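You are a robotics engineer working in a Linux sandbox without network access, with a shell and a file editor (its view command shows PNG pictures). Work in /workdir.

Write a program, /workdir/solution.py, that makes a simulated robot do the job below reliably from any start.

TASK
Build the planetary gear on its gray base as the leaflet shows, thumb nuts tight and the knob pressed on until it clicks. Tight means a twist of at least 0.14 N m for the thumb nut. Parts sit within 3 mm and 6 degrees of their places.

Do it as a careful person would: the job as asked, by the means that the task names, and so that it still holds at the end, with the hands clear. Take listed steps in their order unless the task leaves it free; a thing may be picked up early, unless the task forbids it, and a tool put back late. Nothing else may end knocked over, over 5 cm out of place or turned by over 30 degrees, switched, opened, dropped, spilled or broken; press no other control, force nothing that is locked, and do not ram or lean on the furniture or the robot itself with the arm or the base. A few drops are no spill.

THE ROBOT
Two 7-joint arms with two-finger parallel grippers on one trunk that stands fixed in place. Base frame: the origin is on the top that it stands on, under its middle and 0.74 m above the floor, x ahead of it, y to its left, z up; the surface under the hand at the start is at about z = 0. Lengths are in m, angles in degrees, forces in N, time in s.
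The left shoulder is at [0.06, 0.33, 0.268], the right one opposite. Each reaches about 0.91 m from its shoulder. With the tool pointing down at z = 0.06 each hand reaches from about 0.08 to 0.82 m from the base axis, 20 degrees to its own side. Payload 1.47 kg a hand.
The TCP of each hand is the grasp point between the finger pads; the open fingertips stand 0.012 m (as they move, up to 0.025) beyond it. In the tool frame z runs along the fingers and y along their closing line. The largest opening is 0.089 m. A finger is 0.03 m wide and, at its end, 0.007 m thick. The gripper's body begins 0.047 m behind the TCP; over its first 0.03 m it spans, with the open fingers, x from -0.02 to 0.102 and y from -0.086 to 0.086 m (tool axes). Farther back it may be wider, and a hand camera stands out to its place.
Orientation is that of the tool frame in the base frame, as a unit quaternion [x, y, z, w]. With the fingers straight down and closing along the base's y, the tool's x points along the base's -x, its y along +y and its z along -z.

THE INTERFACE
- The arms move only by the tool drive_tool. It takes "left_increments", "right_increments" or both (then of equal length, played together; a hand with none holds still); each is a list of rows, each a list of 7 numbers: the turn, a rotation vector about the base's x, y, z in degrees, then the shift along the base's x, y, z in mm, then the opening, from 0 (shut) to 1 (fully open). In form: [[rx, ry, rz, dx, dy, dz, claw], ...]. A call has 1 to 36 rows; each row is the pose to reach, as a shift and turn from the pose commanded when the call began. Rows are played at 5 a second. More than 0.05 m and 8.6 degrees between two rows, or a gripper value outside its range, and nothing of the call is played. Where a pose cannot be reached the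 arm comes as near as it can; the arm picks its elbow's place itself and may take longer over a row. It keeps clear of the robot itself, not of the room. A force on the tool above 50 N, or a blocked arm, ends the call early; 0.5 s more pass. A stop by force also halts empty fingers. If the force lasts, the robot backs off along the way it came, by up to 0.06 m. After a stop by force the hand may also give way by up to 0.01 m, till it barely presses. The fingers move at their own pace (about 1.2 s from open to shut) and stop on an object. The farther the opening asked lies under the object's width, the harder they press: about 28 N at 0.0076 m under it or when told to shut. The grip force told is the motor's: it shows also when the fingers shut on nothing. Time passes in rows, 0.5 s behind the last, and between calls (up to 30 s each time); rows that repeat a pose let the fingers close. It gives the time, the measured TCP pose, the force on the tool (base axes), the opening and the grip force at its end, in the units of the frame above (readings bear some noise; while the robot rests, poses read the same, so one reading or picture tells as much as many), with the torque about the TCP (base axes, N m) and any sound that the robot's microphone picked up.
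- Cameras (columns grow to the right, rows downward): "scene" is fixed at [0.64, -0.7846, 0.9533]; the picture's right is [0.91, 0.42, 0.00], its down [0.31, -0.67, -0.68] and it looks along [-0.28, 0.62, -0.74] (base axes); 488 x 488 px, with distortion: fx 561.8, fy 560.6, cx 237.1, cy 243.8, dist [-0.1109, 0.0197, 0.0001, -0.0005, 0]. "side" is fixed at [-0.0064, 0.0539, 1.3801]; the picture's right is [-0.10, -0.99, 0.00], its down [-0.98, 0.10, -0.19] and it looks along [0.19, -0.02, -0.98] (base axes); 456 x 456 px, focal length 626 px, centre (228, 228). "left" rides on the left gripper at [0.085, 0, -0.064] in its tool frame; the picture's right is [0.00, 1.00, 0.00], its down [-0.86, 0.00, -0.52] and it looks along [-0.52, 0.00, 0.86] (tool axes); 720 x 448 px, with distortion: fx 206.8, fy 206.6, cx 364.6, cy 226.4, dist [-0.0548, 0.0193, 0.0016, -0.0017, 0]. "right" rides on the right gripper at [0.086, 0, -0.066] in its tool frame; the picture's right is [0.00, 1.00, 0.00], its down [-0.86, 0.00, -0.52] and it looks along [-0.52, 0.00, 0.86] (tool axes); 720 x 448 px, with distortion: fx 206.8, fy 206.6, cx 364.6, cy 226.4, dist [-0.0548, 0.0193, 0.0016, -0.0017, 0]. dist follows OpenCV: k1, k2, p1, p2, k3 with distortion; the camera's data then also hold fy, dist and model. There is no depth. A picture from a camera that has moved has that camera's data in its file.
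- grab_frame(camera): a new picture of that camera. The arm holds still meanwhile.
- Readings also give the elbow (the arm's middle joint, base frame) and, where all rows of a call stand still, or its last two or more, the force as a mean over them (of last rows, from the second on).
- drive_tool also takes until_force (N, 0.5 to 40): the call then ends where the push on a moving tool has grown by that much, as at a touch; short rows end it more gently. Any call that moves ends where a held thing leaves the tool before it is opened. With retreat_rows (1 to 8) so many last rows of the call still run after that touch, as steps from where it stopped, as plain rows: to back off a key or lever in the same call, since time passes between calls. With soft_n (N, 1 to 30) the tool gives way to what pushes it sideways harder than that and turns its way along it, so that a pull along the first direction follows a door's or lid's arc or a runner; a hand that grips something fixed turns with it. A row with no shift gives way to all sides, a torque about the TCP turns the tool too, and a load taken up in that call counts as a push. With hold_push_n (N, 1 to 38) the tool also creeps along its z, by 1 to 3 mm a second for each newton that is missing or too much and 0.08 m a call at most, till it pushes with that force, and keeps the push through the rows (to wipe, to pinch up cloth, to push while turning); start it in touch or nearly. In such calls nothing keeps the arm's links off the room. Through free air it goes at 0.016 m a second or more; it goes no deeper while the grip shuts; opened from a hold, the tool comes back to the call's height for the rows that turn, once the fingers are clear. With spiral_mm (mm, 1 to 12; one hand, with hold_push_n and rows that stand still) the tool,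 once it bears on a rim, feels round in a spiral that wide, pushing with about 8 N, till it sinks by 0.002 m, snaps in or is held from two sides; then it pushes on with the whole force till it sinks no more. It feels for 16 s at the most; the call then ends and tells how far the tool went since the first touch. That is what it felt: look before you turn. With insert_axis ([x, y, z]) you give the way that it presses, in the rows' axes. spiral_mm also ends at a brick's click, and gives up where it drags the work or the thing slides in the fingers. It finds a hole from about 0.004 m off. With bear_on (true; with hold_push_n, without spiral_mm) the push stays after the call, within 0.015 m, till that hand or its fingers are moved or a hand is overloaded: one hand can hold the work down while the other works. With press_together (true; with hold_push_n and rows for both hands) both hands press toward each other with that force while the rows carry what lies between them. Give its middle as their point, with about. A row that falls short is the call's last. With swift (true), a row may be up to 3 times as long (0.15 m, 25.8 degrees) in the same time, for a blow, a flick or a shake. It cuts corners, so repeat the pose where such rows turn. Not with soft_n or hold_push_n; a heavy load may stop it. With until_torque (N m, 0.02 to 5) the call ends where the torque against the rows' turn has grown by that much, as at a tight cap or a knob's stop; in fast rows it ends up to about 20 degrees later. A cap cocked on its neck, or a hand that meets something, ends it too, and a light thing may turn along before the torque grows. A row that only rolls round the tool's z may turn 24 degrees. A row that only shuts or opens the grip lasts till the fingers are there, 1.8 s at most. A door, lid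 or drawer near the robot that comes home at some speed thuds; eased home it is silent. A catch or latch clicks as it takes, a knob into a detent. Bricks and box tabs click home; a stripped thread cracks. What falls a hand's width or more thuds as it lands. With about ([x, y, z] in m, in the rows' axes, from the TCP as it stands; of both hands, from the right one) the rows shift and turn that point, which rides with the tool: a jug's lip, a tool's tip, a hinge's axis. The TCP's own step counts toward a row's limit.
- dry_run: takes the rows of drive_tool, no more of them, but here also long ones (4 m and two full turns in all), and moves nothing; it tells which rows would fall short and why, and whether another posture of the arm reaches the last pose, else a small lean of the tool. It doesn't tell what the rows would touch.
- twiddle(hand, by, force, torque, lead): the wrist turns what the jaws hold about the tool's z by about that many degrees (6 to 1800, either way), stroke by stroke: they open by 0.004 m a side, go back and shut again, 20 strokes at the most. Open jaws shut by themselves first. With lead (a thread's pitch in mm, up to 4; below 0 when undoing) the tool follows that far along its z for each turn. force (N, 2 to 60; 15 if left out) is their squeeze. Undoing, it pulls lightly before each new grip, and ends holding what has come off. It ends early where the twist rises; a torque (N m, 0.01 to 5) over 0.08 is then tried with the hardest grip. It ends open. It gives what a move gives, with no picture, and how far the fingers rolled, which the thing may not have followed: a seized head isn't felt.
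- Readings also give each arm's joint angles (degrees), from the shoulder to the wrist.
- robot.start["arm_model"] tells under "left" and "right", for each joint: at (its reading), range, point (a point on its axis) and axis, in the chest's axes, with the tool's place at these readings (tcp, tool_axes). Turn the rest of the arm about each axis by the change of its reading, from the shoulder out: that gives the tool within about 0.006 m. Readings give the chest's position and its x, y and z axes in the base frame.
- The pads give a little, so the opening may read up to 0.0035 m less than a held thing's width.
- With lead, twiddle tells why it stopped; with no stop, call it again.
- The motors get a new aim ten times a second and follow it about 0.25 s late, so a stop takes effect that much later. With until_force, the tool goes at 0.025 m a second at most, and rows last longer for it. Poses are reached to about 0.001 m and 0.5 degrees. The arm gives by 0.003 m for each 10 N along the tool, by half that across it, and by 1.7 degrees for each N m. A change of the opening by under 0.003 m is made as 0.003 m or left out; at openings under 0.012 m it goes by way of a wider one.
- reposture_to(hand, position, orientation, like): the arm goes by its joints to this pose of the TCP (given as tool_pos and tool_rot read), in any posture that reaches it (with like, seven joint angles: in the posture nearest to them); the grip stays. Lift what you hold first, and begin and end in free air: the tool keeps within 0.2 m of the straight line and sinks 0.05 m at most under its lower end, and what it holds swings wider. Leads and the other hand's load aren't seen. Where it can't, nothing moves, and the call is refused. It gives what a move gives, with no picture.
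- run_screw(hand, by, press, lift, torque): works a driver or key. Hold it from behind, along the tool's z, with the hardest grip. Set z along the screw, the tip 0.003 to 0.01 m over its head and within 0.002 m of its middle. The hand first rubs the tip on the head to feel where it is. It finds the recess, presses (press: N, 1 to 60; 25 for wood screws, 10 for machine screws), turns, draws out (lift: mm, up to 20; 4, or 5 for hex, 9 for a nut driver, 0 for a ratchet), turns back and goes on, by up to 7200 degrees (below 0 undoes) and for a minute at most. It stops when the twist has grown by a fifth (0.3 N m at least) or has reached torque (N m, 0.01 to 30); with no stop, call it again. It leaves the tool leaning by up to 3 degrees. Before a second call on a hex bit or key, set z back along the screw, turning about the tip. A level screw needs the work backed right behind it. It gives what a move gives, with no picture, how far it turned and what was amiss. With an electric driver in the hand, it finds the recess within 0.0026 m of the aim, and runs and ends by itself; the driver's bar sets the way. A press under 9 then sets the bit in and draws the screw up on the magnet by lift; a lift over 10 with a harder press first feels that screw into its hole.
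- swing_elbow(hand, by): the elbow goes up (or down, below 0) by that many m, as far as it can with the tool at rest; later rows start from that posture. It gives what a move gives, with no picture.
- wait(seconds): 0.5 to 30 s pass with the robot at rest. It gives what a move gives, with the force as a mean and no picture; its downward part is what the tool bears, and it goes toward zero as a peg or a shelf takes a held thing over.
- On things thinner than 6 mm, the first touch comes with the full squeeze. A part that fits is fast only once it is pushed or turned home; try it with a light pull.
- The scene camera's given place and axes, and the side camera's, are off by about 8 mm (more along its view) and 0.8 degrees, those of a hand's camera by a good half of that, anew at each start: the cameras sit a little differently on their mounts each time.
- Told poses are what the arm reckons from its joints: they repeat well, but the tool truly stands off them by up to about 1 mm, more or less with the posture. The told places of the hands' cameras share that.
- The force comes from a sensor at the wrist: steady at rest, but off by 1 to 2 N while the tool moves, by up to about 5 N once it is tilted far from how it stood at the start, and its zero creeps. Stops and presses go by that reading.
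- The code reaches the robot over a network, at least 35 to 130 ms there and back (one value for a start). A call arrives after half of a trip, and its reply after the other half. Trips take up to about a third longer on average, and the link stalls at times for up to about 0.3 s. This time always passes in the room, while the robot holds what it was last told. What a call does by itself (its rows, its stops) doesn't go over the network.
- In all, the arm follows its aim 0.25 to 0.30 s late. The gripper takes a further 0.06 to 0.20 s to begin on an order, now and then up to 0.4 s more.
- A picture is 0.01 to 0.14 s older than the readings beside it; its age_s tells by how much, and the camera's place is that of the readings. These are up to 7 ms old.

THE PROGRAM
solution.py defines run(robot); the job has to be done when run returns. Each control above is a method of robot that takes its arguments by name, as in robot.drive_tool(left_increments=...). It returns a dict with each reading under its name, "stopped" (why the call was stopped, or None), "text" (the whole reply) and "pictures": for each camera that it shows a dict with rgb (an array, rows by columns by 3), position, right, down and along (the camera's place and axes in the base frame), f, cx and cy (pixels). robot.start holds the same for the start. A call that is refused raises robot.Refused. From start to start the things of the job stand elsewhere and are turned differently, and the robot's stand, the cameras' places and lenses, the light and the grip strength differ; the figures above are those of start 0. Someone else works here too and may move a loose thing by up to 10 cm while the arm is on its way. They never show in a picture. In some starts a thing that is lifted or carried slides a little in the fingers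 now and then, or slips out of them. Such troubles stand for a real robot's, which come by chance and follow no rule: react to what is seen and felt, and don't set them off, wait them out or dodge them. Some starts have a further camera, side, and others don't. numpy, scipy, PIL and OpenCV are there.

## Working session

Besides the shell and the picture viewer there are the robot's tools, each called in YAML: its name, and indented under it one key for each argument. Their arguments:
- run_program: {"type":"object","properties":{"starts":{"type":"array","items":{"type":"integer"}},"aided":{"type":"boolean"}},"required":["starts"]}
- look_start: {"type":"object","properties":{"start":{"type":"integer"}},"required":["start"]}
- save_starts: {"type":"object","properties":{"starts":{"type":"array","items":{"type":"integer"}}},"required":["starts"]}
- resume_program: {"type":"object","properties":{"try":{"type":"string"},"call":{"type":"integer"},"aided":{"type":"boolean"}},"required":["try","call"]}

Start 0 reads:
t: 0.0
left_tool_pos: [0.4336, 0.1625, 0.2678]
left_tool_rot: [0.001, 1.0, 0.001, 0.001]
left_ft_force: [0.0, 0.0, 0.0]
left_ft_torque: [0.0, 0.0, 0.0]
left_finger_gap: 0.0889
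left_finger_force: 0.0
left_joint angles: [39.4, -13.3, -13.8, 123.9, -3.5, 69.0, -152.9]
left_elbow: [0.0541, 0.351, 0.5649]
right_tool_pos: [0.3715, -0.1251, 0.3063]
right_tool_rot: [0.001, 1.0, -0.001, -0.001]
right_ft_force: [0.0, 0.0, 0.0]
right_ft_torque: [0.0, 0.0, 0.0]
right_finger_gap: 0.0889
right_finger_force: 0.0
right_joint angles: [56.4, -22.0, -19.3, 124.4, -7.3, 76.6, -139.7]
right_elbow: [0.039, -0.393, 0.558]
chest position: [0.0002, 0.0001, 0.2681]
chest axes: [[1.0, 0.0004, 0.0], [-0.0004, 1.0, 0.0], [0.0, 0.0, 1.0]]
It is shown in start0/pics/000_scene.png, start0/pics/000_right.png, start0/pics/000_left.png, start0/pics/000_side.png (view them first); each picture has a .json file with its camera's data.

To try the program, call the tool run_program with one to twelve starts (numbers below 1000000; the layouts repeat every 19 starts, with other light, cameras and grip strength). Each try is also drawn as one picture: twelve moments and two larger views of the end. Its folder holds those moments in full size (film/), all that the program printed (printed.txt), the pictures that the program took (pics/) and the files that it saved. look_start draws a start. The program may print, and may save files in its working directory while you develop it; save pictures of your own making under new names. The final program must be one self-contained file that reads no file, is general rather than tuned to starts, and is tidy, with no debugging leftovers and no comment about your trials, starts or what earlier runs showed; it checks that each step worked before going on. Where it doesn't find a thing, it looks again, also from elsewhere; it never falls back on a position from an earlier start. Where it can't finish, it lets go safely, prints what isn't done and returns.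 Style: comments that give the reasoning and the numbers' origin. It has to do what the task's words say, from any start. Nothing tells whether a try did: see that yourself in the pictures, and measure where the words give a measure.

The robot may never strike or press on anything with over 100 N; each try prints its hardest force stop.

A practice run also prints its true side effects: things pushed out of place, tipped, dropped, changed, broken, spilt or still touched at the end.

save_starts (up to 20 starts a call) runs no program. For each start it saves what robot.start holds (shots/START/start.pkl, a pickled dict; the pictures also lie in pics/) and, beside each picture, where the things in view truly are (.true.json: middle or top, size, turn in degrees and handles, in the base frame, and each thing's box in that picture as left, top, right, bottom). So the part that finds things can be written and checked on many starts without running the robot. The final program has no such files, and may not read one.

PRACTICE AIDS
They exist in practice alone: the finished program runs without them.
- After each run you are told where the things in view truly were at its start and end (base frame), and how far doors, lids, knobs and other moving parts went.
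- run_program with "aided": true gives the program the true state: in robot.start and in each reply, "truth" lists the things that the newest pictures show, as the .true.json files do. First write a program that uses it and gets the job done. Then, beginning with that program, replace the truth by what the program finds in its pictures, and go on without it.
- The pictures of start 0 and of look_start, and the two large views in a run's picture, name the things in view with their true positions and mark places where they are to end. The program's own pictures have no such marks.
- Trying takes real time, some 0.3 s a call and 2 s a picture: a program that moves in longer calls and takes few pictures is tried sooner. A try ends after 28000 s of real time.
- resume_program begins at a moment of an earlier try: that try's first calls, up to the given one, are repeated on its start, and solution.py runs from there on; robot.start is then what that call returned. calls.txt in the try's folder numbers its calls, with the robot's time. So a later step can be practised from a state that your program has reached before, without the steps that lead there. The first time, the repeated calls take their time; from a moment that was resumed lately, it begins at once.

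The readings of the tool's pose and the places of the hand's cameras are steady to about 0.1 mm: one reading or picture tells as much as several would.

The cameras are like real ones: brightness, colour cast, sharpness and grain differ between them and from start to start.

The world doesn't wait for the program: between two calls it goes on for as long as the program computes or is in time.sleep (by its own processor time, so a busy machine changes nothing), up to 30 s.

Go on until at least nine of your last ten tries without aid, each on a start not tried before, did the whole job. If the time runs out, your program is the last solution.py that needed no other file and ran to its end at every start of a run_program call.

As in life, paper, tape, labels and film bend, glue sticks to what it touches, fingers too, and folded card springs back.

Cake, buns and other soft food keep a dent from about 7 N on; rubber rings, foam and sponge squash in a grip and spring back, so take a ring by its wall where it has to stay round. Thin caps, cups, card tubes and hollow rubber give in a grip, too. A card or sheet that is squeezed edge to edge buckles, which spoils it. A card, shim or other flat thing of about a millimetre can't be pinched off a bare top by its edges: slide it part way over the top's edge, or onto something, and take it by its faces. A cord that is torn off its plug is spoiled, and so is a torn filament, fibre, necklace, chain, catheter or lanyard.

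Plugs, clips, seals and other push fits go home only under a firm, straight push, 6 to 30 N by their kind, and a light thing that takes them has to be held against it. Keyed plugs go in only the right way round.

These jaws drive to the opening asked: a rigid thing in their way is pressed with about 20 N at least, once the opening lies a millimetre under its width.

```bash
cd /workdir; ls -laR . | head -50; for f in start0/pics/*.json; do echo $f; cat $f; echo; done; nproc; free -g; python3 -c "import cv2, scipy, numpy; print(cv2.__version__, scipy.__version__, numpy.__version__)"
```

```text
.:
total 16
drwxr-xr-x  4 agent agent 4096 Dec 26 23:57 .
drwxr-xr-x 22 root  root  4096 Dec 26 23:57 ..
drwxr-xr-x  2 agent agent 4096 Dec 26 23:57 pics
drwxr-xr-x  3 agent agent 4096 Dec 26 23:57 start0

./pics:
total 8
drwxr-xr-x 2 agent agent 4096 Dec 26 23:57 .
drwxr-xr-x 4 agent agent 4096 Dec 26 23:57 ..

./start0:
total 12
drwxr-xr-x 3 agent agent 4096 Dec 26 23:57 .
drwxr-xr-x 4 agent agent 4096 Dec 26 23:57 ..
drwxr-xr-x 2 agent agent 4096 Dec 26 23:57 pics

./start0/pics:
total 1448
drwxr-xr-x 2 agent agent   4096 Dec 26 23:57 .
drwxr-xr-x 3 agent agent   4096 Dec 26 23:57 ..
-rw-r--r-- 1 agent agent    269 Jan  1  1970 000_left.json
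-rw-r--r-- 1 agent agent 397274 Jan  1  1970 000_left.png
-rw-r--r-- 1 agent agent    276 Jan  1  1970 000_right.json
-rw-r--r-- 1 agent agent 423648 Jan  1  1970 000_right.png
-rw-r--r-- 1 agent agent    275 Jan  1  1970 000_scene.json
-rw-r--r-- 1 agent agent 328788 Jan  1  1970 000_scene.png
-rw-r--r-- 1 agent agent    199 Jan  1  1970 000_side.json
-rw-r--r-- 1 agent agent 301306 Jan  1  1970 000_side.png
start0/pics/000_left.json
{"position": [0.35, 0.1626, 0.331], "right": [0.001, 1.0, 0.0022], "down": [0.8546, -0.002, 0.5192], "along": [0.5192, 0.0013, -0.8546], "f": 206.8, "cx": 364.6, "cy": 226.4, "fy": 206.6, "dist": [-0.0548, 0.0193, 0.0016, -0.0017, 0], "model": "radial", "age_s": 0.097}
start0/pics/000_right.json
{"position": [0.2856, -0.1242, 0.3726], "right": [0.0021, 1.0, -0.0016], "down": [0.8563, -0.001, 0.5165], "along": [0.5165, -0.0025, -0.8563], "f": 206.8, "cx": 364.6, "cy": 226.4, "fy": 206.6, "dist": [-0.0548, 0.0193, 0.0016, -0.0017, 0], "model": "radial", "age_s": 0.106}
start0/pics/000_scene.json
{"position": [0.64, -0.7846, 0.9533], "right": [0.9087, 0.4174, 0.0], "down": [0.3072, -0.6689, -0.6768], "along": [-0.2825, 0.6151, -0.7361], "f": 561.8, "cx": 237.1, "cy": 243.8, "fy": 560.6, "dist": [-0.1109, 0.0197, 0.0001, -0.0005, 0], "model": "radial", "age_s": 0.116}
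start0/pics/000_side.json
{"position": [-0.0064, 0.0539, 1.3801], "right": [-0.1004, -0.9949, 0.0], "down": [-0.9773, 0.0986, -0.1877], "along": [0.1867, -0.0188, -0.9822], "f": 626.4, "cx": 228.0, "cy": 228.0, "age_s": 0.08}
2
               total        used        free      shared  buff/cache   available
Mem:               3           0           3           0           0           3
Swap:              0           0           0
4.12.0 1.16.1 2.3.5
```

View /workdir/start0/pics/000_scene.png

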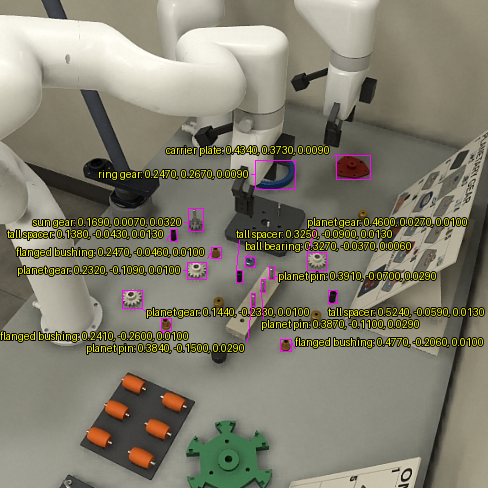

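View /workdir/start0/pics/000_right.png

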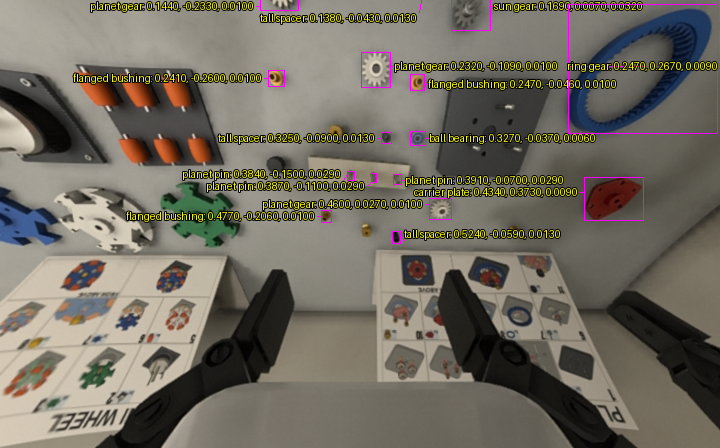

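View /workdir/start0/pics/000_left.png

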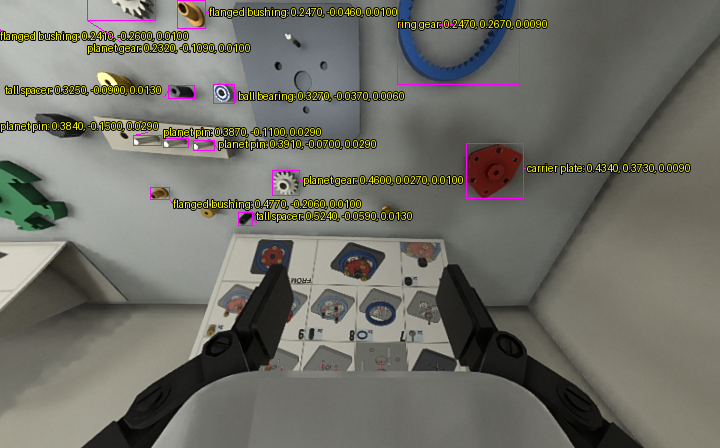

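View /workdir/start0/pics/000_side.png

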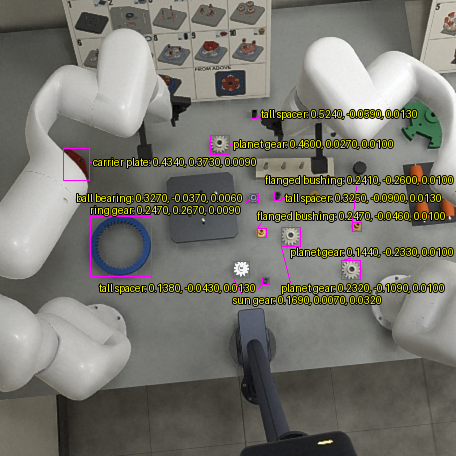

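save_starts:
  starts: [0,1,2,3,4,5,6,7,8,9,10,11,12,13,14,15,16,17,18]

```text
shots/0: start.pkl, pics/000_scene.true.json, pics/000_right.true.json, pics/000_left.true.json, pics/000_side.true.json
shots/1: start.pkl, pics/000_scene.true.json, pics/000_right.true.json, pics/000_left.true.json, pics/000_side.true.json
shots/2: start.pkl, pics/000_scene.true.json, pics/000_right.true.json, pics/000_left.true.json, pics/000_side.true.json
shots/3: start.pkl, pics/000_scene.true.json, pics/000_right.true.json, pics/000_left.true.json, pics/000_side.true.json
shots/4: start.pkl, pics/000_scene.true.json, pics/000_right.true.json, pics/000_left.true.json, pics/000_side.true.json
shots/5: start.pkl, pics/000_scene.true.json, pics/000_right.true.json, pics/000_left.true.json, pics/000_side.true.json
shots/6: start.pkl, pics/000_scene.true.json, pics/000_right.true.json, pics/000_left.true.json, pics/000_side.true.json
shots/7: start.pkl, pics/000_scene.true.json, pics/000_right.true.json, pics/000_left.true.json, pics/000_side.true.json
shots/8: start.pkl, pics/000_scene.true.json, pics/000_right.true.json, pics/000_left.true.json, pics/000_side.true.json
shots/9: start.pkl, pics/000_scene.true.json, pics/000_right.true.json, pics/000_left.true.json, pics/000_side.true.json
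shots/10: start.pkl, pics/000_scene.true.json, pics/000_right.true.json, pics/000_left.true.json, pics/000_side.true.json
shots/11: start.pkl, pics/000_scene.true.json, pics/000_right.true.json, pics/000_left.true.json, pics/000_side.true.json
shots/12: start.pkl, pics/000_scene.true.json, pics/000_right.true.json, pics/000_left.true.json, pics/000_side.true.json
shots/13: start.pkl, pics/000_scene.true.json, pics/000_right.true.json, pics/000_left.true.json, pics/000_side.true.json
shots/14: start.pkl, pics/000_scene.true.json, pics/000_right.true.json, pics/000_left.true.json, pics/000_side.true.json
shots/15: start.pkl, pics/000_scene.true.json, pics/000_right.true.json, pics/000_left.true.json, pics/000_side.true.json
shots/16: start.pkl, pics/000_scene.true.json, pics/000_right.true.json, pics/000_left.true.json, pics/000_side.true.json
shots/17: start.pkl, pics/000_scene.true.json, pics/000_right.true.json, pics/000_left.true.json, pics/000_side.true.json
shots/18: start.pkl, pics/000_scene.true.json, pics/000_right.true.json, pics/000_left.true.json, pics/000_side.true.json
```

```bash
cd /workdir; ls -R shots | head -40
```

```text
shots:
0
1
10
11
12
13
14
15
16
17
18
2
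3
4
5
6
7
8
9

shots/0:
pics
start.pkl

shots/0/pics:
000_left.json
000_left.png
000_left.true.json
000_right.json
000_right.png
000_right.true.json
000_scene.json
000_scene.png
000_scene.true.json
000_side.json
000_side.png
000_side.true.json

shots/1:
```

```bash
cd /workdir; cat shots/0/pics/000_scene.true.json; echo; python3 -c "
import pickle
d=pickle.load(open('shots/0/start.pkl','rb'))
for k,v in d.items():
    if k=='pictures':
        for c,p in v.items(): print(c,{a:(b.shape if hasattr(b,'shape') else b) for a,b in p.items()})
    else: print(k,repr(v)[:3000])
"; ls shots/*/pics/*side.png
```

```text
{"time_s": 0.0, "things": [{"name": "ball bearing", "centre": [0.327, -0.037, 0.006], "size": [0.022, 0.022, 0.011], "yaw": -159.0, "tilt": 0, "foot_top_z": [0.0, 0.011], "box": [245, 257, 255, 267]}, {"name": "planet pin", "centre": [0.391, -0.07, 0.029], "size": [0.008, 0.008, 0.046], "yaw": -95.0, "tilt": 0, "foot_top_z": [0.006, 0.052], "box": [269, 266, 274, 279]}, {"name": "flanged bushing", "centre": [0.247, -0.046, 0.01], "size": [0.02, 0.019, 0.02], "yaw": -73.0, "tilt": 0, "foot_top_z": [0.0, 0.02], "box": [211, 247, 221, 258]}, {"name": "planet gear", "centre": [0.144, -0.233, 0.01], "size": [0.041, 0.042, 0.02], "yaw": -151.0, "tilt": 0, "foot_top_z": [0.0, 0.02], "box": [122, 290, 142, 308]}, {"name": "tall spacer", "centre": [0.325, -0.09, 0.013], "size": [0.014, 0.014, 0.026], "yaw": -128.0, "tilt": 0, "foot_top_z": [0.0, 0.026], "box": [236, 270, 242, 283]}, {"name": "planet pin", "centre": [0.387, -0.11, 0.029], "size": [0.008, 0.008, 0.046], "yaw": -95.0, "tilt": 0, "foot_top_z": [0.006, 0.052], "box": [261, 279, 265, 292]}, {"name": "flanged bushing", "centre": [0.241, -0.26, 0.01], "size": [0.02, 0.019, 0.02], "yaw": -6.0, "tilt": 0, "foot_top_z":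 [0.0, 0.02], "box": [161, 318, 171, 330]}, {"name": "planet gear", "centre": [0.46, 0.027, 0.01], "size": [0.041, 0.042, 0.02], "yaw": -9.0, "tilt": 0, "foot_top_z": [0.0, 0.02], "box": [307, 252, 326, 270]}, {"name": "tall spacer", "centre": [0.524, -0.059, 0.013], "size": [0.014, 0.014, 0.026], "yaw": 57.0, "tilt": 0, "foot_top_z": [0.0, 0.026], "box": [328, 290, 337, 303]}, {"name": "planet pin", "centre": [0.384, -0.15, 0.029], "size": [0.008, 0.008, 0.046], "yaw": -95.0, "tilt": 0, "foot_top_z": [0.006, 0.052], "box": [251, 293, 255, 306]}, {"name": "flanged bushing", "centre": [0.477, -0.206, 0.01], "size": [0.02, 0.019, 0.02], "yaw": 61.0, "tilt": 0, "foot_top_z": [0.0, 0.02], "box": [280, 339, 291, 351]}, {"name": "planet gear", "centre": [0.232, -0.109, 0.01], "size": [0.041, 0.042, 0.02], "yaw": -101.0, "tilt": 0, "foot_top_z": [0.0, 0.02], "box": [187, 262, 206, 279]}, {"name": "tall spacer", "centre": [0.138, -0.043, 0.013], "size": [0.014, 0.014, 0.026], "yaw": 138.0, "tilt": 0, "foot_top_z": [0.0, 0.026], "box": [170, 229, 177, 241]}, {"name": "sun gear", "centre": [0.169, 0.007, 0.032], "size": [0.034, 0.034, 0.064], "yaw": 80.0, "tilt": 0, "foot_top_z": [0.0, 0.064], "box": [188, 208, 203, 231]}, {"name": "ring gear", "centre": [0.247, 0.267, 0.009], "size": [0.131, 0.132, 0.018], "yaw": -85.0, "tilt": 0, "foot_top_z": [0.0, 0.018], "box": [255, 160, 295, 189]}, {"name": "carrier plate", "centre": [0.434, 0.373, 0.009], "size": [0.089, 0.092, 0.017], "yaw": -30.0, "tilt": 0, "foot_top_z": [0.0, 0.017], "box": [336, 155, 370, 179]}]}
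stopped None
text 't: 0.0\nleft_tool_pos: [0.4336, 0.1625, 0.2678]\nleft_tool_rot: [0.001, 1.0, 0.001, 0.001]\nleft_ft_force: [0.0, 0.0, 0.0]\nleft_ft_torque: [0.0, 0.0, 0.0]\nleft_finger_gap: 0.0889\nleft_finger_force: 0.0\nleft_joint angles: [39.4, -13.3, -13.8, 123.9, -3.5, 69.0, -152.9]\nleft_elbow: [0.0541, 0.351, 0.5649]\nright_tool_pos: [0.3715, -0.1251, 0.3063]\nright_tool_rot: [0.001, 1.0, -0.001, -0.001]\nright_ft_force: [0.0, 0.0, 0.0]\nright_ft_torque: [0.0, 0.0, 0.0]\nright_finger_gap: 0.0889\nright_finger_force: 0.0\nright_joint angles: [56.4, -22.0, -19.3, 124.4, -7.3, 76.6, -139.7]\nright_elbow: [0.039, -0.393, 0.558]\nchest position: [0.0002, 0.0001, 0.2681]\nchest axes: [[1.0, 0.0004, 0.0], [-0.0004, 1.0, 0.0], [0.0, 0.0, 1.0]]'
t 0.0
left_tool_pos [0.4336, 0.1625, 0.2678]
left_tool_rot [0.001, 1.0, 0.001, 0.001]
left_ft_force [0.0, 0.0, 0.0]
left_ft_torque [0.0, 0.0, 0.0]
left_finger_gap 0.0889
left_finger_force 0.0
left_joint angles [39.4, -13.3, -13.8, 123.9, -3.5, 69.0, -152.9]
left_elbow [0.0541, 0.351, 0.5649]
right_tool_pos [0.3715, -0.1251, 0.3063]
right_tool_rot [0.001, 1.0, -0.001, -0.001]
right_ft_force [0.0, 0.0, 0.0]
right_ft_torque [0.0, 0.0, 0.0]
right_finger_gap 0.0889
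right_finger_force 0.0
right_joint angles [56.4, -22.0, -19.3, 124.4, -7.3, 76.6, -139.7]
right_elbow [0.039, -0.393, 0.558]
chest position [0.0002, 0.0001, 0.2681]
chest axes [[1.0, 0.0004, 0.0], [-0.0004, 1.0, 0.0], [0.0, 0.0, 1.0]]
scene {'position': (3,), 'right': (3,), 'down': (3,), 'along': (3,), 'f': 561.8, 'cx': 237.1, 'cy': 243.8, 'fy': 560.6, 'dist': (5,), 'model': 'radial', 'age_s': 0.116, 'rgb': (488, 488, 3)}
right {'position': (3,), 'right': (3,), 'down': (3,), 'along': (3,), 'f': 206.8, 'cx': 364.6, 'cy': 226.4, 'fy': 206.6, 'dist': (5,), 'model': 'radial', 'age_s': 0.106, 'rgb': (448, 720, 3)}
left {'position': (3,), 'right': (3,), 'down': (3,), 'along': (3,), 'f': 206.8, 'cx': 364.6, 'cy': 226.4, 'fy': 206.6, 'dist': (5,), 'model': 'radial', 'age_s': 0.097, 'rgb': (448, 720, 3)}
side {'position': (3,), 'right': (3,), 'down': (3,), 'along': (3,), 'f': 626.4, 'cx': 228.0, 'cy': 228.0, 'age_s': 0.08, 'rgb': (456, 456, 3)}
arm_model {'left': {'at': [39.37, -13.29, -13.78, 123.91, -3.54, 68.98, -152.91], 'range': [[-175.0, 175.0], [-116.0, 118.0], [-175.0, 175.0], [-3.0, 181.0], [-175.0, 175.0], [-95.0, 178.0], [-175.0, 175.0]], 'point': [[0.06, 0.33, 0.0], [0.06, 0.33, 0.0], [0.0079, 0.3727, 0.2852], [0.0542, 0.3509, 0.2969], [0.3655, 0.1964, 0.2466], [0.3655, 0.1964, 0.2466], [0.4334, 0.1619, 0.1497]], 'axis': [[0.0, 0.0, -1.0], [0.6343, 0.7731, 0.0], [0.1777, -0.1458, -0.9732], [0.4367, 0.8979, -0.0548], [-0.831, 0.426, 0.3578], [0.4572, 0.8894, 0.0029], [-0.0021, -0.0021, 1.0]], 'slides': [False, False, False, False, False, False, False], 'tcp': [0.4337, 0.1622, -0.0001], 'tool_axes': [[-1.0, 0.0021, -0.0021], [0.0021, 1.0, 0.0021], [0.0021, 0.0021, -1.0]]}, 'right': {'at': [56.4, -21.99, -19.27, 124.44, -7.34, 76.65, -139.68], 'range': [[-175.0, 175.0],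 [-116.0, 118.0], [-175.0, 175.0], [-3.0, 181.0], [-175.0, 175.0], [-95.0, 178.0], [-175.0, 175.0]], 'point': [[0.06, -0.33, 0.0], [0.06, -0.33, 0.0], [-0.0007, -0.4214, 0.2717], [0.0391, -0.3927, 0.2903], [0.3138, -0.1739, 0.2853], [0.3138, -0.1739, 0.2853], [0.3717, -0.1251, 0.1881]], 'axis': [[0.0, 0.0, 1.0], [-0.8329, 0.5534, 0.0], [-0.2072, -0.3119, 0.9272], [-0.617, 0.7772, 0.1236], [0.7434, 0.6271, -0.2328], [-0.6449, 0.7643, -0.0006], [-0.0011, -0.0017, -1.0]], 'slides': [False, False, False, False, False, False, False], 'tcp': [0.3716, -0.1253, 0.0383], 'tool_axes': [[-1.0, 0.0029, 0.0011], [0.0029, 1.0, -0.0017], [-0.0011, -0.0017, -1.0]]}}
shots/0/pics/000_side.png
shots/1/pics/000_side.png
shots/10/pics/000_side.png
shots/11/pics/000_side.png
shots/12/pics/000_side.png
shots/13/pics/000_side.png
shots/14/pics/000_side.png
shots/15/pics/000_side.png
shots/16/pics/000_side.png
shots/17/pics/000_side.png
shots/18/pics/000_side.png
shots/2/pics/000_side.png
shots/3/pics/000_side.png
shots/4/pics/000_side.png
shots/5/pics/000_side.png
shots/6/pics/000_side.png
shots/7/pics/000_side.png
shots/8/pics/000_side.png
shots/9/pics/000_side.png
```

```bash
cd /workdir; mkdir -p tmp; python3 -c "
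import cv2, numpy as np
ims=[cv2.imread(f'shots/{i}/pics/000_side.png') for i in range(19)]
print([i.shape for i in ims])
ims=[cv2.resize(i,(456,456)) for i in ims]
for k in range(0,19,6):
    a=ims[k:k+6]
    while len(a)<6: a.append(np.zeros_like(a[0]))
    cv2.imwrite(f'tmp/side{k}.png',np.vstack([np.hstack(a[:3]),np.hstack(a[3:])]))
ims=[cv2.imread(f'shots/{i}/pics/000_scene.png') for i in range(19)]
print([i.shape for i in ims])
ims=[cv2.resize(i,(488,488)) for i in ims]
for k in range(0,19,6):
    a=ims[k:k+6]
    while len(a)<6: a.append(np.zeros_like(a[0]))
    cv2.imwrite(f'tmp/scene{k}.png',np.vstack([np.hstack(a[:3]),np.hstack(a[3:])]))
"
```

```text
[(456, 456, 3), (456, 456, 3), (456, 456, 3), (456, 456, 3), (456, 456, 3), (456, 456, 3), (456, 456, 3), (456, 456, 3), (456, 456, 3), (456, 456, 3), (456, 456, 3), (456, 456, 3), (456, 456, 3), (456, 456, 3), (456, 456, 3), (456, 456, 3), (456, 456, 3), (456, 456, 3), (456, 456, 3)]
[(488, 488, 3), (488, 488, 3), (488, 488, 3), (488, 488, 3), (488, 488, 3), (488, 488, 3), (488, 488, 3), (488, 488, 3), (488, 488, 3), (488, 488, 3), (488, 488, 3), (488, 488, 3), (488, 488, 3), (488, 488, 3), (488, 488, 3), (488, 488, 3), (488, 488, 3), (488, 488, 3), (488, 488, 3)]
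```

View /workdir/tmp/side0.png

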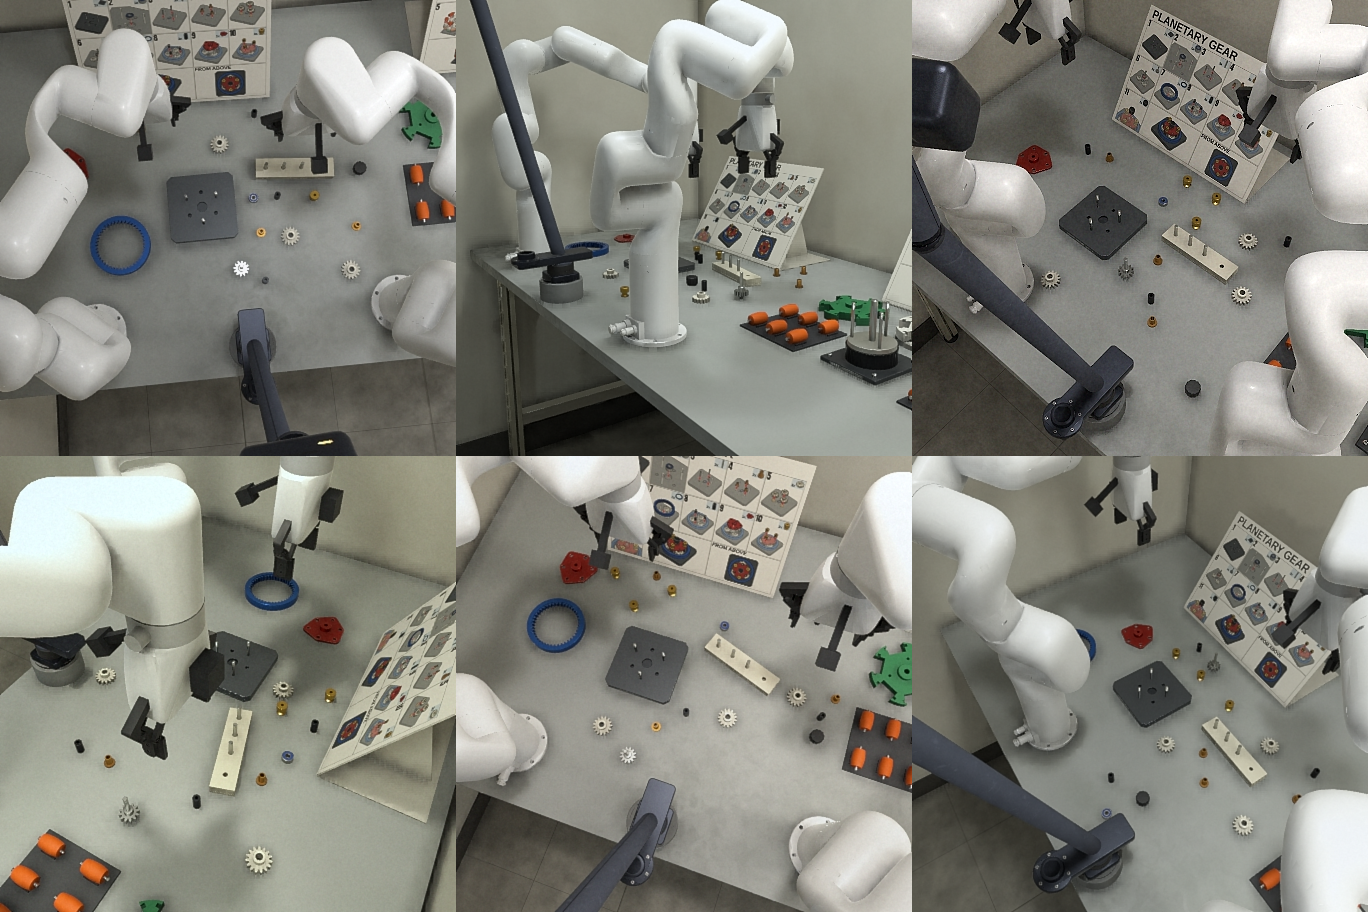

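View /workdir/tmp/scene0.png

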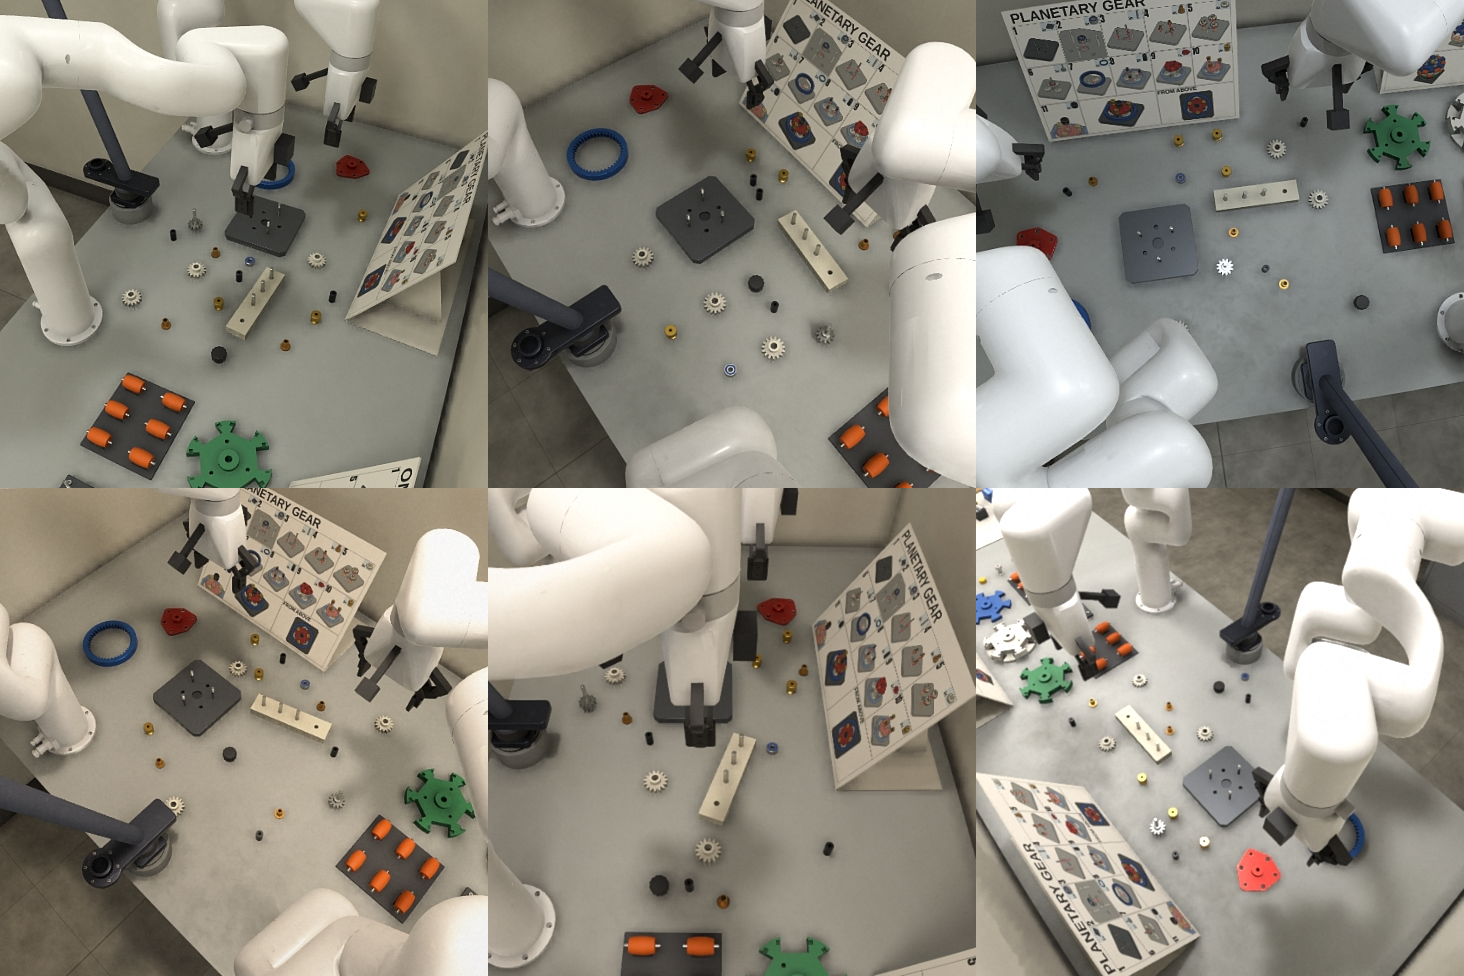

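```bash
cd /workdir; python3 -c "
import json,glob,pickle
from collections import defaultdict
allt=defaultdict(list)
for s in range(19):
    seen={}
    for f in glob.glob(f'shots/{s}/pics/*.true.json'):
        for t in json.load(open(f))['things']:
            seen[(t['name'],tuple(t.get('centre',t.get('top',[]))))]=t
    for (n,c),t in seen.items(): allt[n].append((s,c,t['yaw'],t['size']))
    d=pickle.load(open(f'shots/{s}/start.pkl','rb'))
    print(s,len(seen),d['left_tool_pos'],d['right_tool_pos'],d['left_tool_rot'],d['right_tool_rot'],d['chest position'],d['pictures']['left']['f'],d['pictures']['right']['f'],d['pictures']['left']['rgb'].shape)
import numpy as np
for n,l in allt.items():
    c=np.array([x[1] for x in l]); print(n,len(l),c.min(0),c.max(0),l[0][3])
for n in ['ring gear','carrier plate','planet pin','sun gear']:
    print(n,[(x[0],x[1][:2],x[2]) for x in allt[n]])
"

```

```text
0 16 [0.4336, 0.1625, 0.2678] [0.3715, -0.1251, 0.3063] [0.001, 1.0, 0.001, 0.001] [0.001, 1.0, -0.001, -0.001] [0.0002, 0.0001, 0.2681] 206.8 206.8 (448, 720, 3)
1 16 [0.44, 0.144, 0.2496] [0.4129, -0.2083, 0.2902] [0.0, 1.0, 0.0, 0.0] [-0.001, 1.0, -0.002, 0.0] [0.0, 0.0, 0.2681] 206.8 206.8 (448, 720, 3)
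2 16 [0.39, 0.4677, 0.3508] [0.4627, -0.0104, 0.3461] [0.0, 1.0, 0.0, 0.001] [0.0, 1.0, 0.0, 0.0] [-0.0001, 0.0001, 0.2678] 206.8 206.8 (448, 720, 3)
3 16 [0.4188, 0.1967, 0.2992] [0.4283, -0.1756, 0.2939] [-0.001, 1.0, 0.0, 0.0] [0.0, 1.0, 0.0, 0.0] [-0.0001, -0.0, 0.268] 206.8 206.8 (448, 720, 3)
4 16 [0.425, 0.1837, 0.2885] [0.3494, -0.1767, 0.3478] [-0.001, 1.0, 0.0, 0.0] [0.001, 1.0, 0.002, 0.001] [0.0001, -0.0, 0.268] 206.8 206.8 (448, 720, 3)
5 16 [0.3989, 0.5013, 0.3216] [0.4624, 0.0211, 0.3303] [0.0, 1.0, 0.0, 0.001] [0.002, 1.0, 0.0, 0.0] [0.0, 0.0, 0.268] 206.8 206.8 (448, 720, 3)
6 16 [0.4279, 0.1755, 0.2433] [0.3556, -0.1641, 0.3407] [0.0, 1.0, 0.0, 0.0] [0.0, 1.0, 0.0, 0.0] [0.0002, -0.0002, 0.268] 206.8 206.8 (448, 720, 3)
7 16 [0.4356, 0.1568, 0.2482] [0.4059, -0.2221, 0.2852] [-0.001, 1.0, 0.001, -0.001] [0.0, 1.0, 0.0, 0.0] [-0.0, -0.0001, 0.268] 206.8 206.8 (448, 720, 3)
8 16 [0.3851, 0.0702, 0.2828] [0.4256, -0.2955, 0.2733] [-0.001, 1.0, 0.001, -0.001] [-0.002, 1.0, 0.0, 0.0] [0.0001, 0.0001, 0.2679] 206.8 206.8 (448, 720, 3)
9 16 [0.3452, 0.5137, 0.3497] [0.4622, 0.0247, 0.2951] [-0.001, 1.0, -0.002, 0.0] [0.0, 1.0, 0.0, 0.001] [-0.0002, -0.0, 0.268] 206.8 206.8 (448, 720, 3)
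10 16 [0.3801, 0.0943, 0.3093] [0.4203, -0.1939, 0.2967] [0.0, 1.0, 0.0, 0.0] [0.0, 1.0, 0.0, 0.0] [-0.0002, -0.0002, 0.2681] 206.8 206.8 (448, 720, 3)
11 16 [0.3805, 0.09, 0.3495] [0.4099, -0.2152, 0.2832] [0.0, 1.0, 0.0, 0.0] [0.0, 1.0, 0.001, 0.001] [-0.0001, -0.0001, 0.2679] 206.8 206.8 (448, 720, 3)
12 16 [0.4182, 0.3328, 0.2612] [0.4619, -0.0277, 0.3442] [-0.002, 1.0, 0.001, 0.0] [-0.001, 1.0, 0.0, 0.0] [-0.0, -0.0, 0.268] 206.8 206.8 (448, 720, 3)
13 16 [0.3612, 0.1517, 0.3237] [0.4092, -0.2146, 0.3083] [0.0, 1.0, 0.0, 0.0] [0.001, 1.0, 0.0, 0.001] [-0.0001, -0.0, 0.2681] 206.8 206.8 (448, 720, 3)
14 16 [0.3546, 0.2971, 0.3246] [0.3864, -0.0643, 0.284] [-0.001, 1.0, -0.001, 0.0] [0.001, 1.0, -0.001, 0.0] [0.0001, 0.0002, 0.268] 206.8 206.8 (448, 720, 3)
15 16 [0.3655, 0.2842, 0.3513] [0.3813, -0.0927, 0.3316] [0.0, 1.0, -0.001, 0.002] [0.001, 1.0, 0.0, 0.0] [0.0002, 0.0001, 0.268] 206.8 206.8 (448, 720, 3)
16 16 [0.3862, -0.0637, 0.3351] [0.3601, -0.5119, 0.3504] [0.0, 1.0, 0.0, 0.0] [0.002, 1.0, -0.001, 0.001] [-0.0, -0.0, 0.268] 206.8 206.8 (448, 720, 3)
17 16 [0.3794, 0.0989, 0.29] [0.4187, -0.2823, 0.2655] [0.0, 1.0, -0.001, 0.001] [0.001, 1.0, 0.001, -0.001] [0.0, 0.0001, 0.2678] 206.8 206.8 (448, 720, 3)
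18 16 [0.5516, 0.3608, 0.2581] [0.4603, -0.0482, 0.2466] [-0.001, 1.0, -0.001, 0.001] [0.0, 1.0, 0.0, 0.0] [0.0001, 0.0, 0.2681] 206.8 206.8 (448, 720, 3)
ball bearing 19 [ 0.064 -0.268  0.006] [0.591 0.216 0.006] [0.022, 0.022, 0.011]
planet pin 57 [ 0.326 -0.18   0.029] [0.452 0.245 0.029] [0.008, 0.008, 0.046]
flanged bushing 57 [ 0.068 -0.287  0.01 ] [0.619 0.439 0.01 ] [0.02, 0.019, 0.02]
planet gear 57 [ 0.085 -0.368  0.01 ] [0.549 0.376 0.01 ] [0.041, 0.042, 0.02]
tall spacer 57 [ 0.111 -0.313  0.013] [0.607 0.476 0.013] [0.014, 0.014, 0.026]
sun gear 19 [ 0.109 -0.285  0.032] [0.496 0.263 0.032] [0.034, 0.034, 0.064]
ring gear 19 [0.111 0.267 0.009] [0.338 0.53  0.009] [0.131, 0.132, 0.018]
carrier plate 19 [0.343 0.311 0.009] [0.494 0.628 0.009] [0.089, 0.092, 0.017]
ring gear [(0, (0.247, 0.267), -85.0), (1, (0.226, 0.355), 109.0), (2, (0.169, 0.506), -135.0), (3, (0.279, 0.449), 121.0), (4, (0.338, 0.363), 163.0), (5, (0.215, 0.519), 77.0), (6, (0.236, 0.268), 102.0), (7, (0.238, 0.384), -13.0), (8, (0.266, 0.377), -126.0), (9, (0.111, 0.53), -52.0), (10, (0.299, 0.434), -50.0), (11, (0.184, 0.464), -96.0), (12, (0.305, 0.447), 178.0), (13, (0.271, 0.38), 40.0), (14, (0.287, 0.457), 151.0), (15, (0.268, 0.454), 76.0), (16, (0.325, 0.353), -111.0), (17, (0.228, 0.331), 79.0), (18, (0.196, 0.426), 91.0)]
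carrier plate [(0, (0.434, 0.373), -30.0), (1, (0.407, 0.433), 66.0), (2, (0.343, 0.541), -105.0), (3, (0.444, 0.389), 174.0), (4, (0.493, 0.381), -106.0), (5, (0.393, 0.472), -143.0), (6, (0.408, 0.311), -141.0), (7, (0.484, 0.415), 31.0), (8, (0.463, 0.388), -154.0), (9, (0.489, 0.628), -130.0), (10, (0.483, 0.469), 130.0), (11, (0.378, 0.466), -104.0), (12, (0.468, 0.427), 84.0), (13, (0.475, 0.373), 86.0), (14, (0.454, 0.367), 174.0), (15, (0.444, 0.38), -118.0), (16, (0.494, 0.359), 7.0), (17, (0.414, 0.397), -77.0), (18, (0.409, 0.475), 51.0)]
planet pin [(0, (0.391, -0.07), -95.0), (0, (0.387, -0.11), -95.0), (0, (0.384, -0.15), -95.0), (1, (0.444, -0.038), -97.0), (1, (0.439, -0.078), -97.0), (1, (0.434, -0.117), -97.0), (2, (0.387, 0.129), -90.0), (2, (0.387, 0.089), -90.0), (2, (0.387, 0.049), -90.0), (3, (0.397, 0.053), -73.0), (3, (0.409, 0.015), -73.0), (3, (0.42, -0.023), -73.0), (4, (0.405, -0.007), -110.0), (4, (0.391, -0.045), -110.0), (4, (0.378, -0.082), -110.0), (5, (0.379, 0.111), -90.0), (5, (0.379, 0.071), -90.0), (5, (0.379, 0.031), -90.0), (6, (0.388, -0.101), -89.0), (6, (0.389, -0.14), -89.0), (6, (0.39, -0.18), -89.0), (7, (0.452, 0.034), -110.0), (7, (0.438, -0.004), -110.0), (7, (0.424, -0.041), -110.0), (8, (0.326, -0.082), -79.0), (8, (0.334, -0.121), -79.0), (8, (0.341, -0.16), -79.0), (9, (0.432, 0.245), -90.0), (9, (0.432, 0.205), -90.0), (9, (0.433, 0.165), -90.0), (10, (0.37, -0.023), -78.0), (10, (0.378, -0.063), -78.0), (10, (0.386, -0.102), -78.0), (11, (0.393, 0.02), -86.0), (11, (0.396, -0.02), -86.0), (11, (0.399, -0.06), -86.0), (12, (0.379, 0.032), -94.0), (12, (0.376, -0.008), -94.0), (12, (0.373, -0.048), -94.0), (13, (0.363, -0.017), -90.0), (13, (0.363, -0.057), -90.0), (13, (0.363, -0.097), -90.0), (14, (0.398, 0.012), -73.0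), (14, (0.41, -0.026), -73.0), (14, (0.421, -0.064), -73.0), (15, (0.382, 0.043), -87.0), (15, (0.384, 0.003), -87.0), (15, (0.386, -0.037), -87.0), (16, (0.35, -0.049), -103.0), (16, (0.341, -0.088), -103.0), (16, (0.332, -0.127), -103.0), (17, (0.38, -0.084), -85.0), (17, (0.383, -0.124), -85.0), (17, (0.387, -0.163), -85.0), (18, (0.378, 0.014), -102.0), (18, (0.37, -0.025), -102.0), (18, (0.361, -0.064), -102.0)]
sun gear [(0, (0.169, 0.007), 80.0), (1, (0.341, -0.249), -133.0), (2, (0.246, 0.151), 35.0), (3, (0.331, -0.205), 43.0), (4, (0.109, 0.096), -148.0), (5, (0.496, 0.263), 91.0), (6, (0.161, -0.285), -23.0), (7, (0.287, -0.167), -80.0), (8, (0.233, -0.186), -1.0), (9, (0.325, 0.049), -13.0), (10, (0.44, -0.247), 138.0), (11, (0.218, -0.037), -172.0), (12, (0.3, -0.123), 111.0), (13, (0.471, 0.197), 71.0), (14, (0.245, -0.139), 85.0), (15, (0.281, -0.126), -15.0), (16, (0.457, -0.199), -172.0), (17, (0.312, -0.085), -82.0), (18, (0.121, -0.005), 99.0)]
```

```bash
cd /workdir; cat > cam.py <<'EOF'
import numpy as np, cv2, json, pickle
def load(png):
    c=json.load(open(png[:-4]+'.json')); c['rgb']=cv2.imread(png)[:,:,::-1].copy(); return c
def Kof(c): return np.array([[c['f'],0,c['cx']],[0,c.get('fy',c['f']),c['cy']],[0,0,1.]])
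def Rof(c):
    R=np.array([c['right'],c['down'],c['along']],float)
    u,_,vt=np.linalg.svd(R); return u@vt
def proj(c,P):
    P=np.asarray(P,float); sh=P.shape[:-1]
    q=(P.reshape(-1,3)-np.array(c['position']))@Rof(c).T
    x=q[:,0]/q[:,2]; y=q[:,1]/q[:,2]
    k1,k2,p1,p2,k3=c.get('dist',[0]*5)
    r2=x*x+y*y; s=1+k1*r2+k2*r2*r2+k3*r2**3
    xd=x*s+2*p1*x*y+p2*(r2+2*x*x); yd=y*s+p1*(r2+2*y*y)+2*p2*x*y
    return np.stack([c['f']*xd+c['cx'],c.get('fy',c['f'])*yd+c['cy']],-1).reshape(sh+(2,))
def ray(c,uv):
    uv=np.asarray(uv,float).reshape(-1,1,2)
    n=cv2.undistortPointsIter(uv,Kof(c),np.array(c.get('dist',[0]*5),float),None,None,(3,50,1e-9)).reshape(-1,2)
    d=np.c_[n,np.ones(len(n))]@Rof(c); return d/np.linalg.norm(d,axis=1,keepdims=True)
def hit(c,uv,z=0):
    d=ray(c,uv); p=np.array(c['position']); return p+d*((z-p[2])/d[:,2])[:,None]
def tri(cs,uvs):
    A=np.zeros((3,3)); b=np.zeros(3)
    for c,uv in zip(cs,uvs):
        d=ray(c,uv)[0]; M=np.eye(3)-np.outer(d,d); A+=M; b+=M@np.array(c['position'])
    return np.linalg.solve(A,b)
EOF
python3 -c "
from cam import *
sc=load('shots/0/pics/000_scene.png'); sd=load('shots/0/pics/000_side.png'); l=load('shots/0/pics/000_left.png'); r=load('shots/0/pics/000_right.png')
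print(hit(sc,[346,318]),hit(sd,[271,96]),hit(l,[[232,234],[444,239]]),hit(r,[[376,251],[560,253]]))
print(tri([l,r],[[444,239],[560,253]]))
print(hit(l,[[302,80],[325,65],[279,65],[306,109]],0.015))
"

```

```text
[[ 5.65815323e-01 -8.37933684e-02 -1.11022302e-16]] [[ 0.55837475 -0.10406969  0.        ]] [[ 0.56749657 -0.09470874  0.        ]
 [ 0.5803433   0.31922603  0.        ]] [[ 0.57559047 -0.09954215  0.        ]
 [ 0.5837449   0.33897726  0.        ]]
[0.56304797 0.30725679 0.02538333]
[[0.32309174 0.08386351 0.015     ]
 [0.3076782  0.1146399  0.015     ]
 [0.30710645 0.0576313  0.015     ]
 [0.35615321 0.08445601 0.015     ]]
```

```bash
cd /workdir; cat > solution.py <<'EOF'
import numpy as np, math
from scipy.spatial.transform import Rotation as Rot
DOWN=Rot.from_quat([0,1,0,0])
class Arm:
    def __init__(s,robot,side):
        s.r=robot; s.side=side; s.last=robot.start; s.claw=1.0
    def pose(s):
        return np.array(s.last[s.side+'_tool_pos']),Rot.from_quat(s.last[s.side+'_tool_rot'])
    def move(s,p,R=None,claw=None,**kw):
        p0,R0=s.pose()
        if R is None: R=R0
        if claw is not None: s.claw=claw
        d=np.array(p)-p0; rv=(R*R0.inv()).as_rotvec(degrees=True)
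        n=max(1,math.ceil(np.linalg.norm(d)/0.04),math.ceil(np.linalg.norm(rv)/8))
        rows=[[*(rv*k/n),*(d*1000*k/n),s.claw] for k in range(1,n+1)]
        s.last=s.r.drive_tool(**{s.side+'_increments':[[float(x) for x in r] for r in rows]},**kw)
        return s.last
def run(robot):
    L=Arm(robot,'left'); R=Arm(robot,'right')
    r=R.move([0.35,-0.35,0.3]); print(r['text']); print(r.keys()); print(r['pictures'].keys())
    tilt=Rot.from_euler('y',-50,degrees=True)*DOWN
    L.move([0.48,0.2,0.25],tilt)
    for y in (0.22,0.11,0.0):
        for x,z in ((0.58,0.25),(0.54,0.17)):
            r=L.move([x,y,z],tilt); print(r['left_tool_pos'],r['stopped'])
            g=robot.grab_frame(camera='left')
    print(g.keys(), g['text'])
    print(robot.start.get('truth'))
EOF
```

```text
(no output)
```

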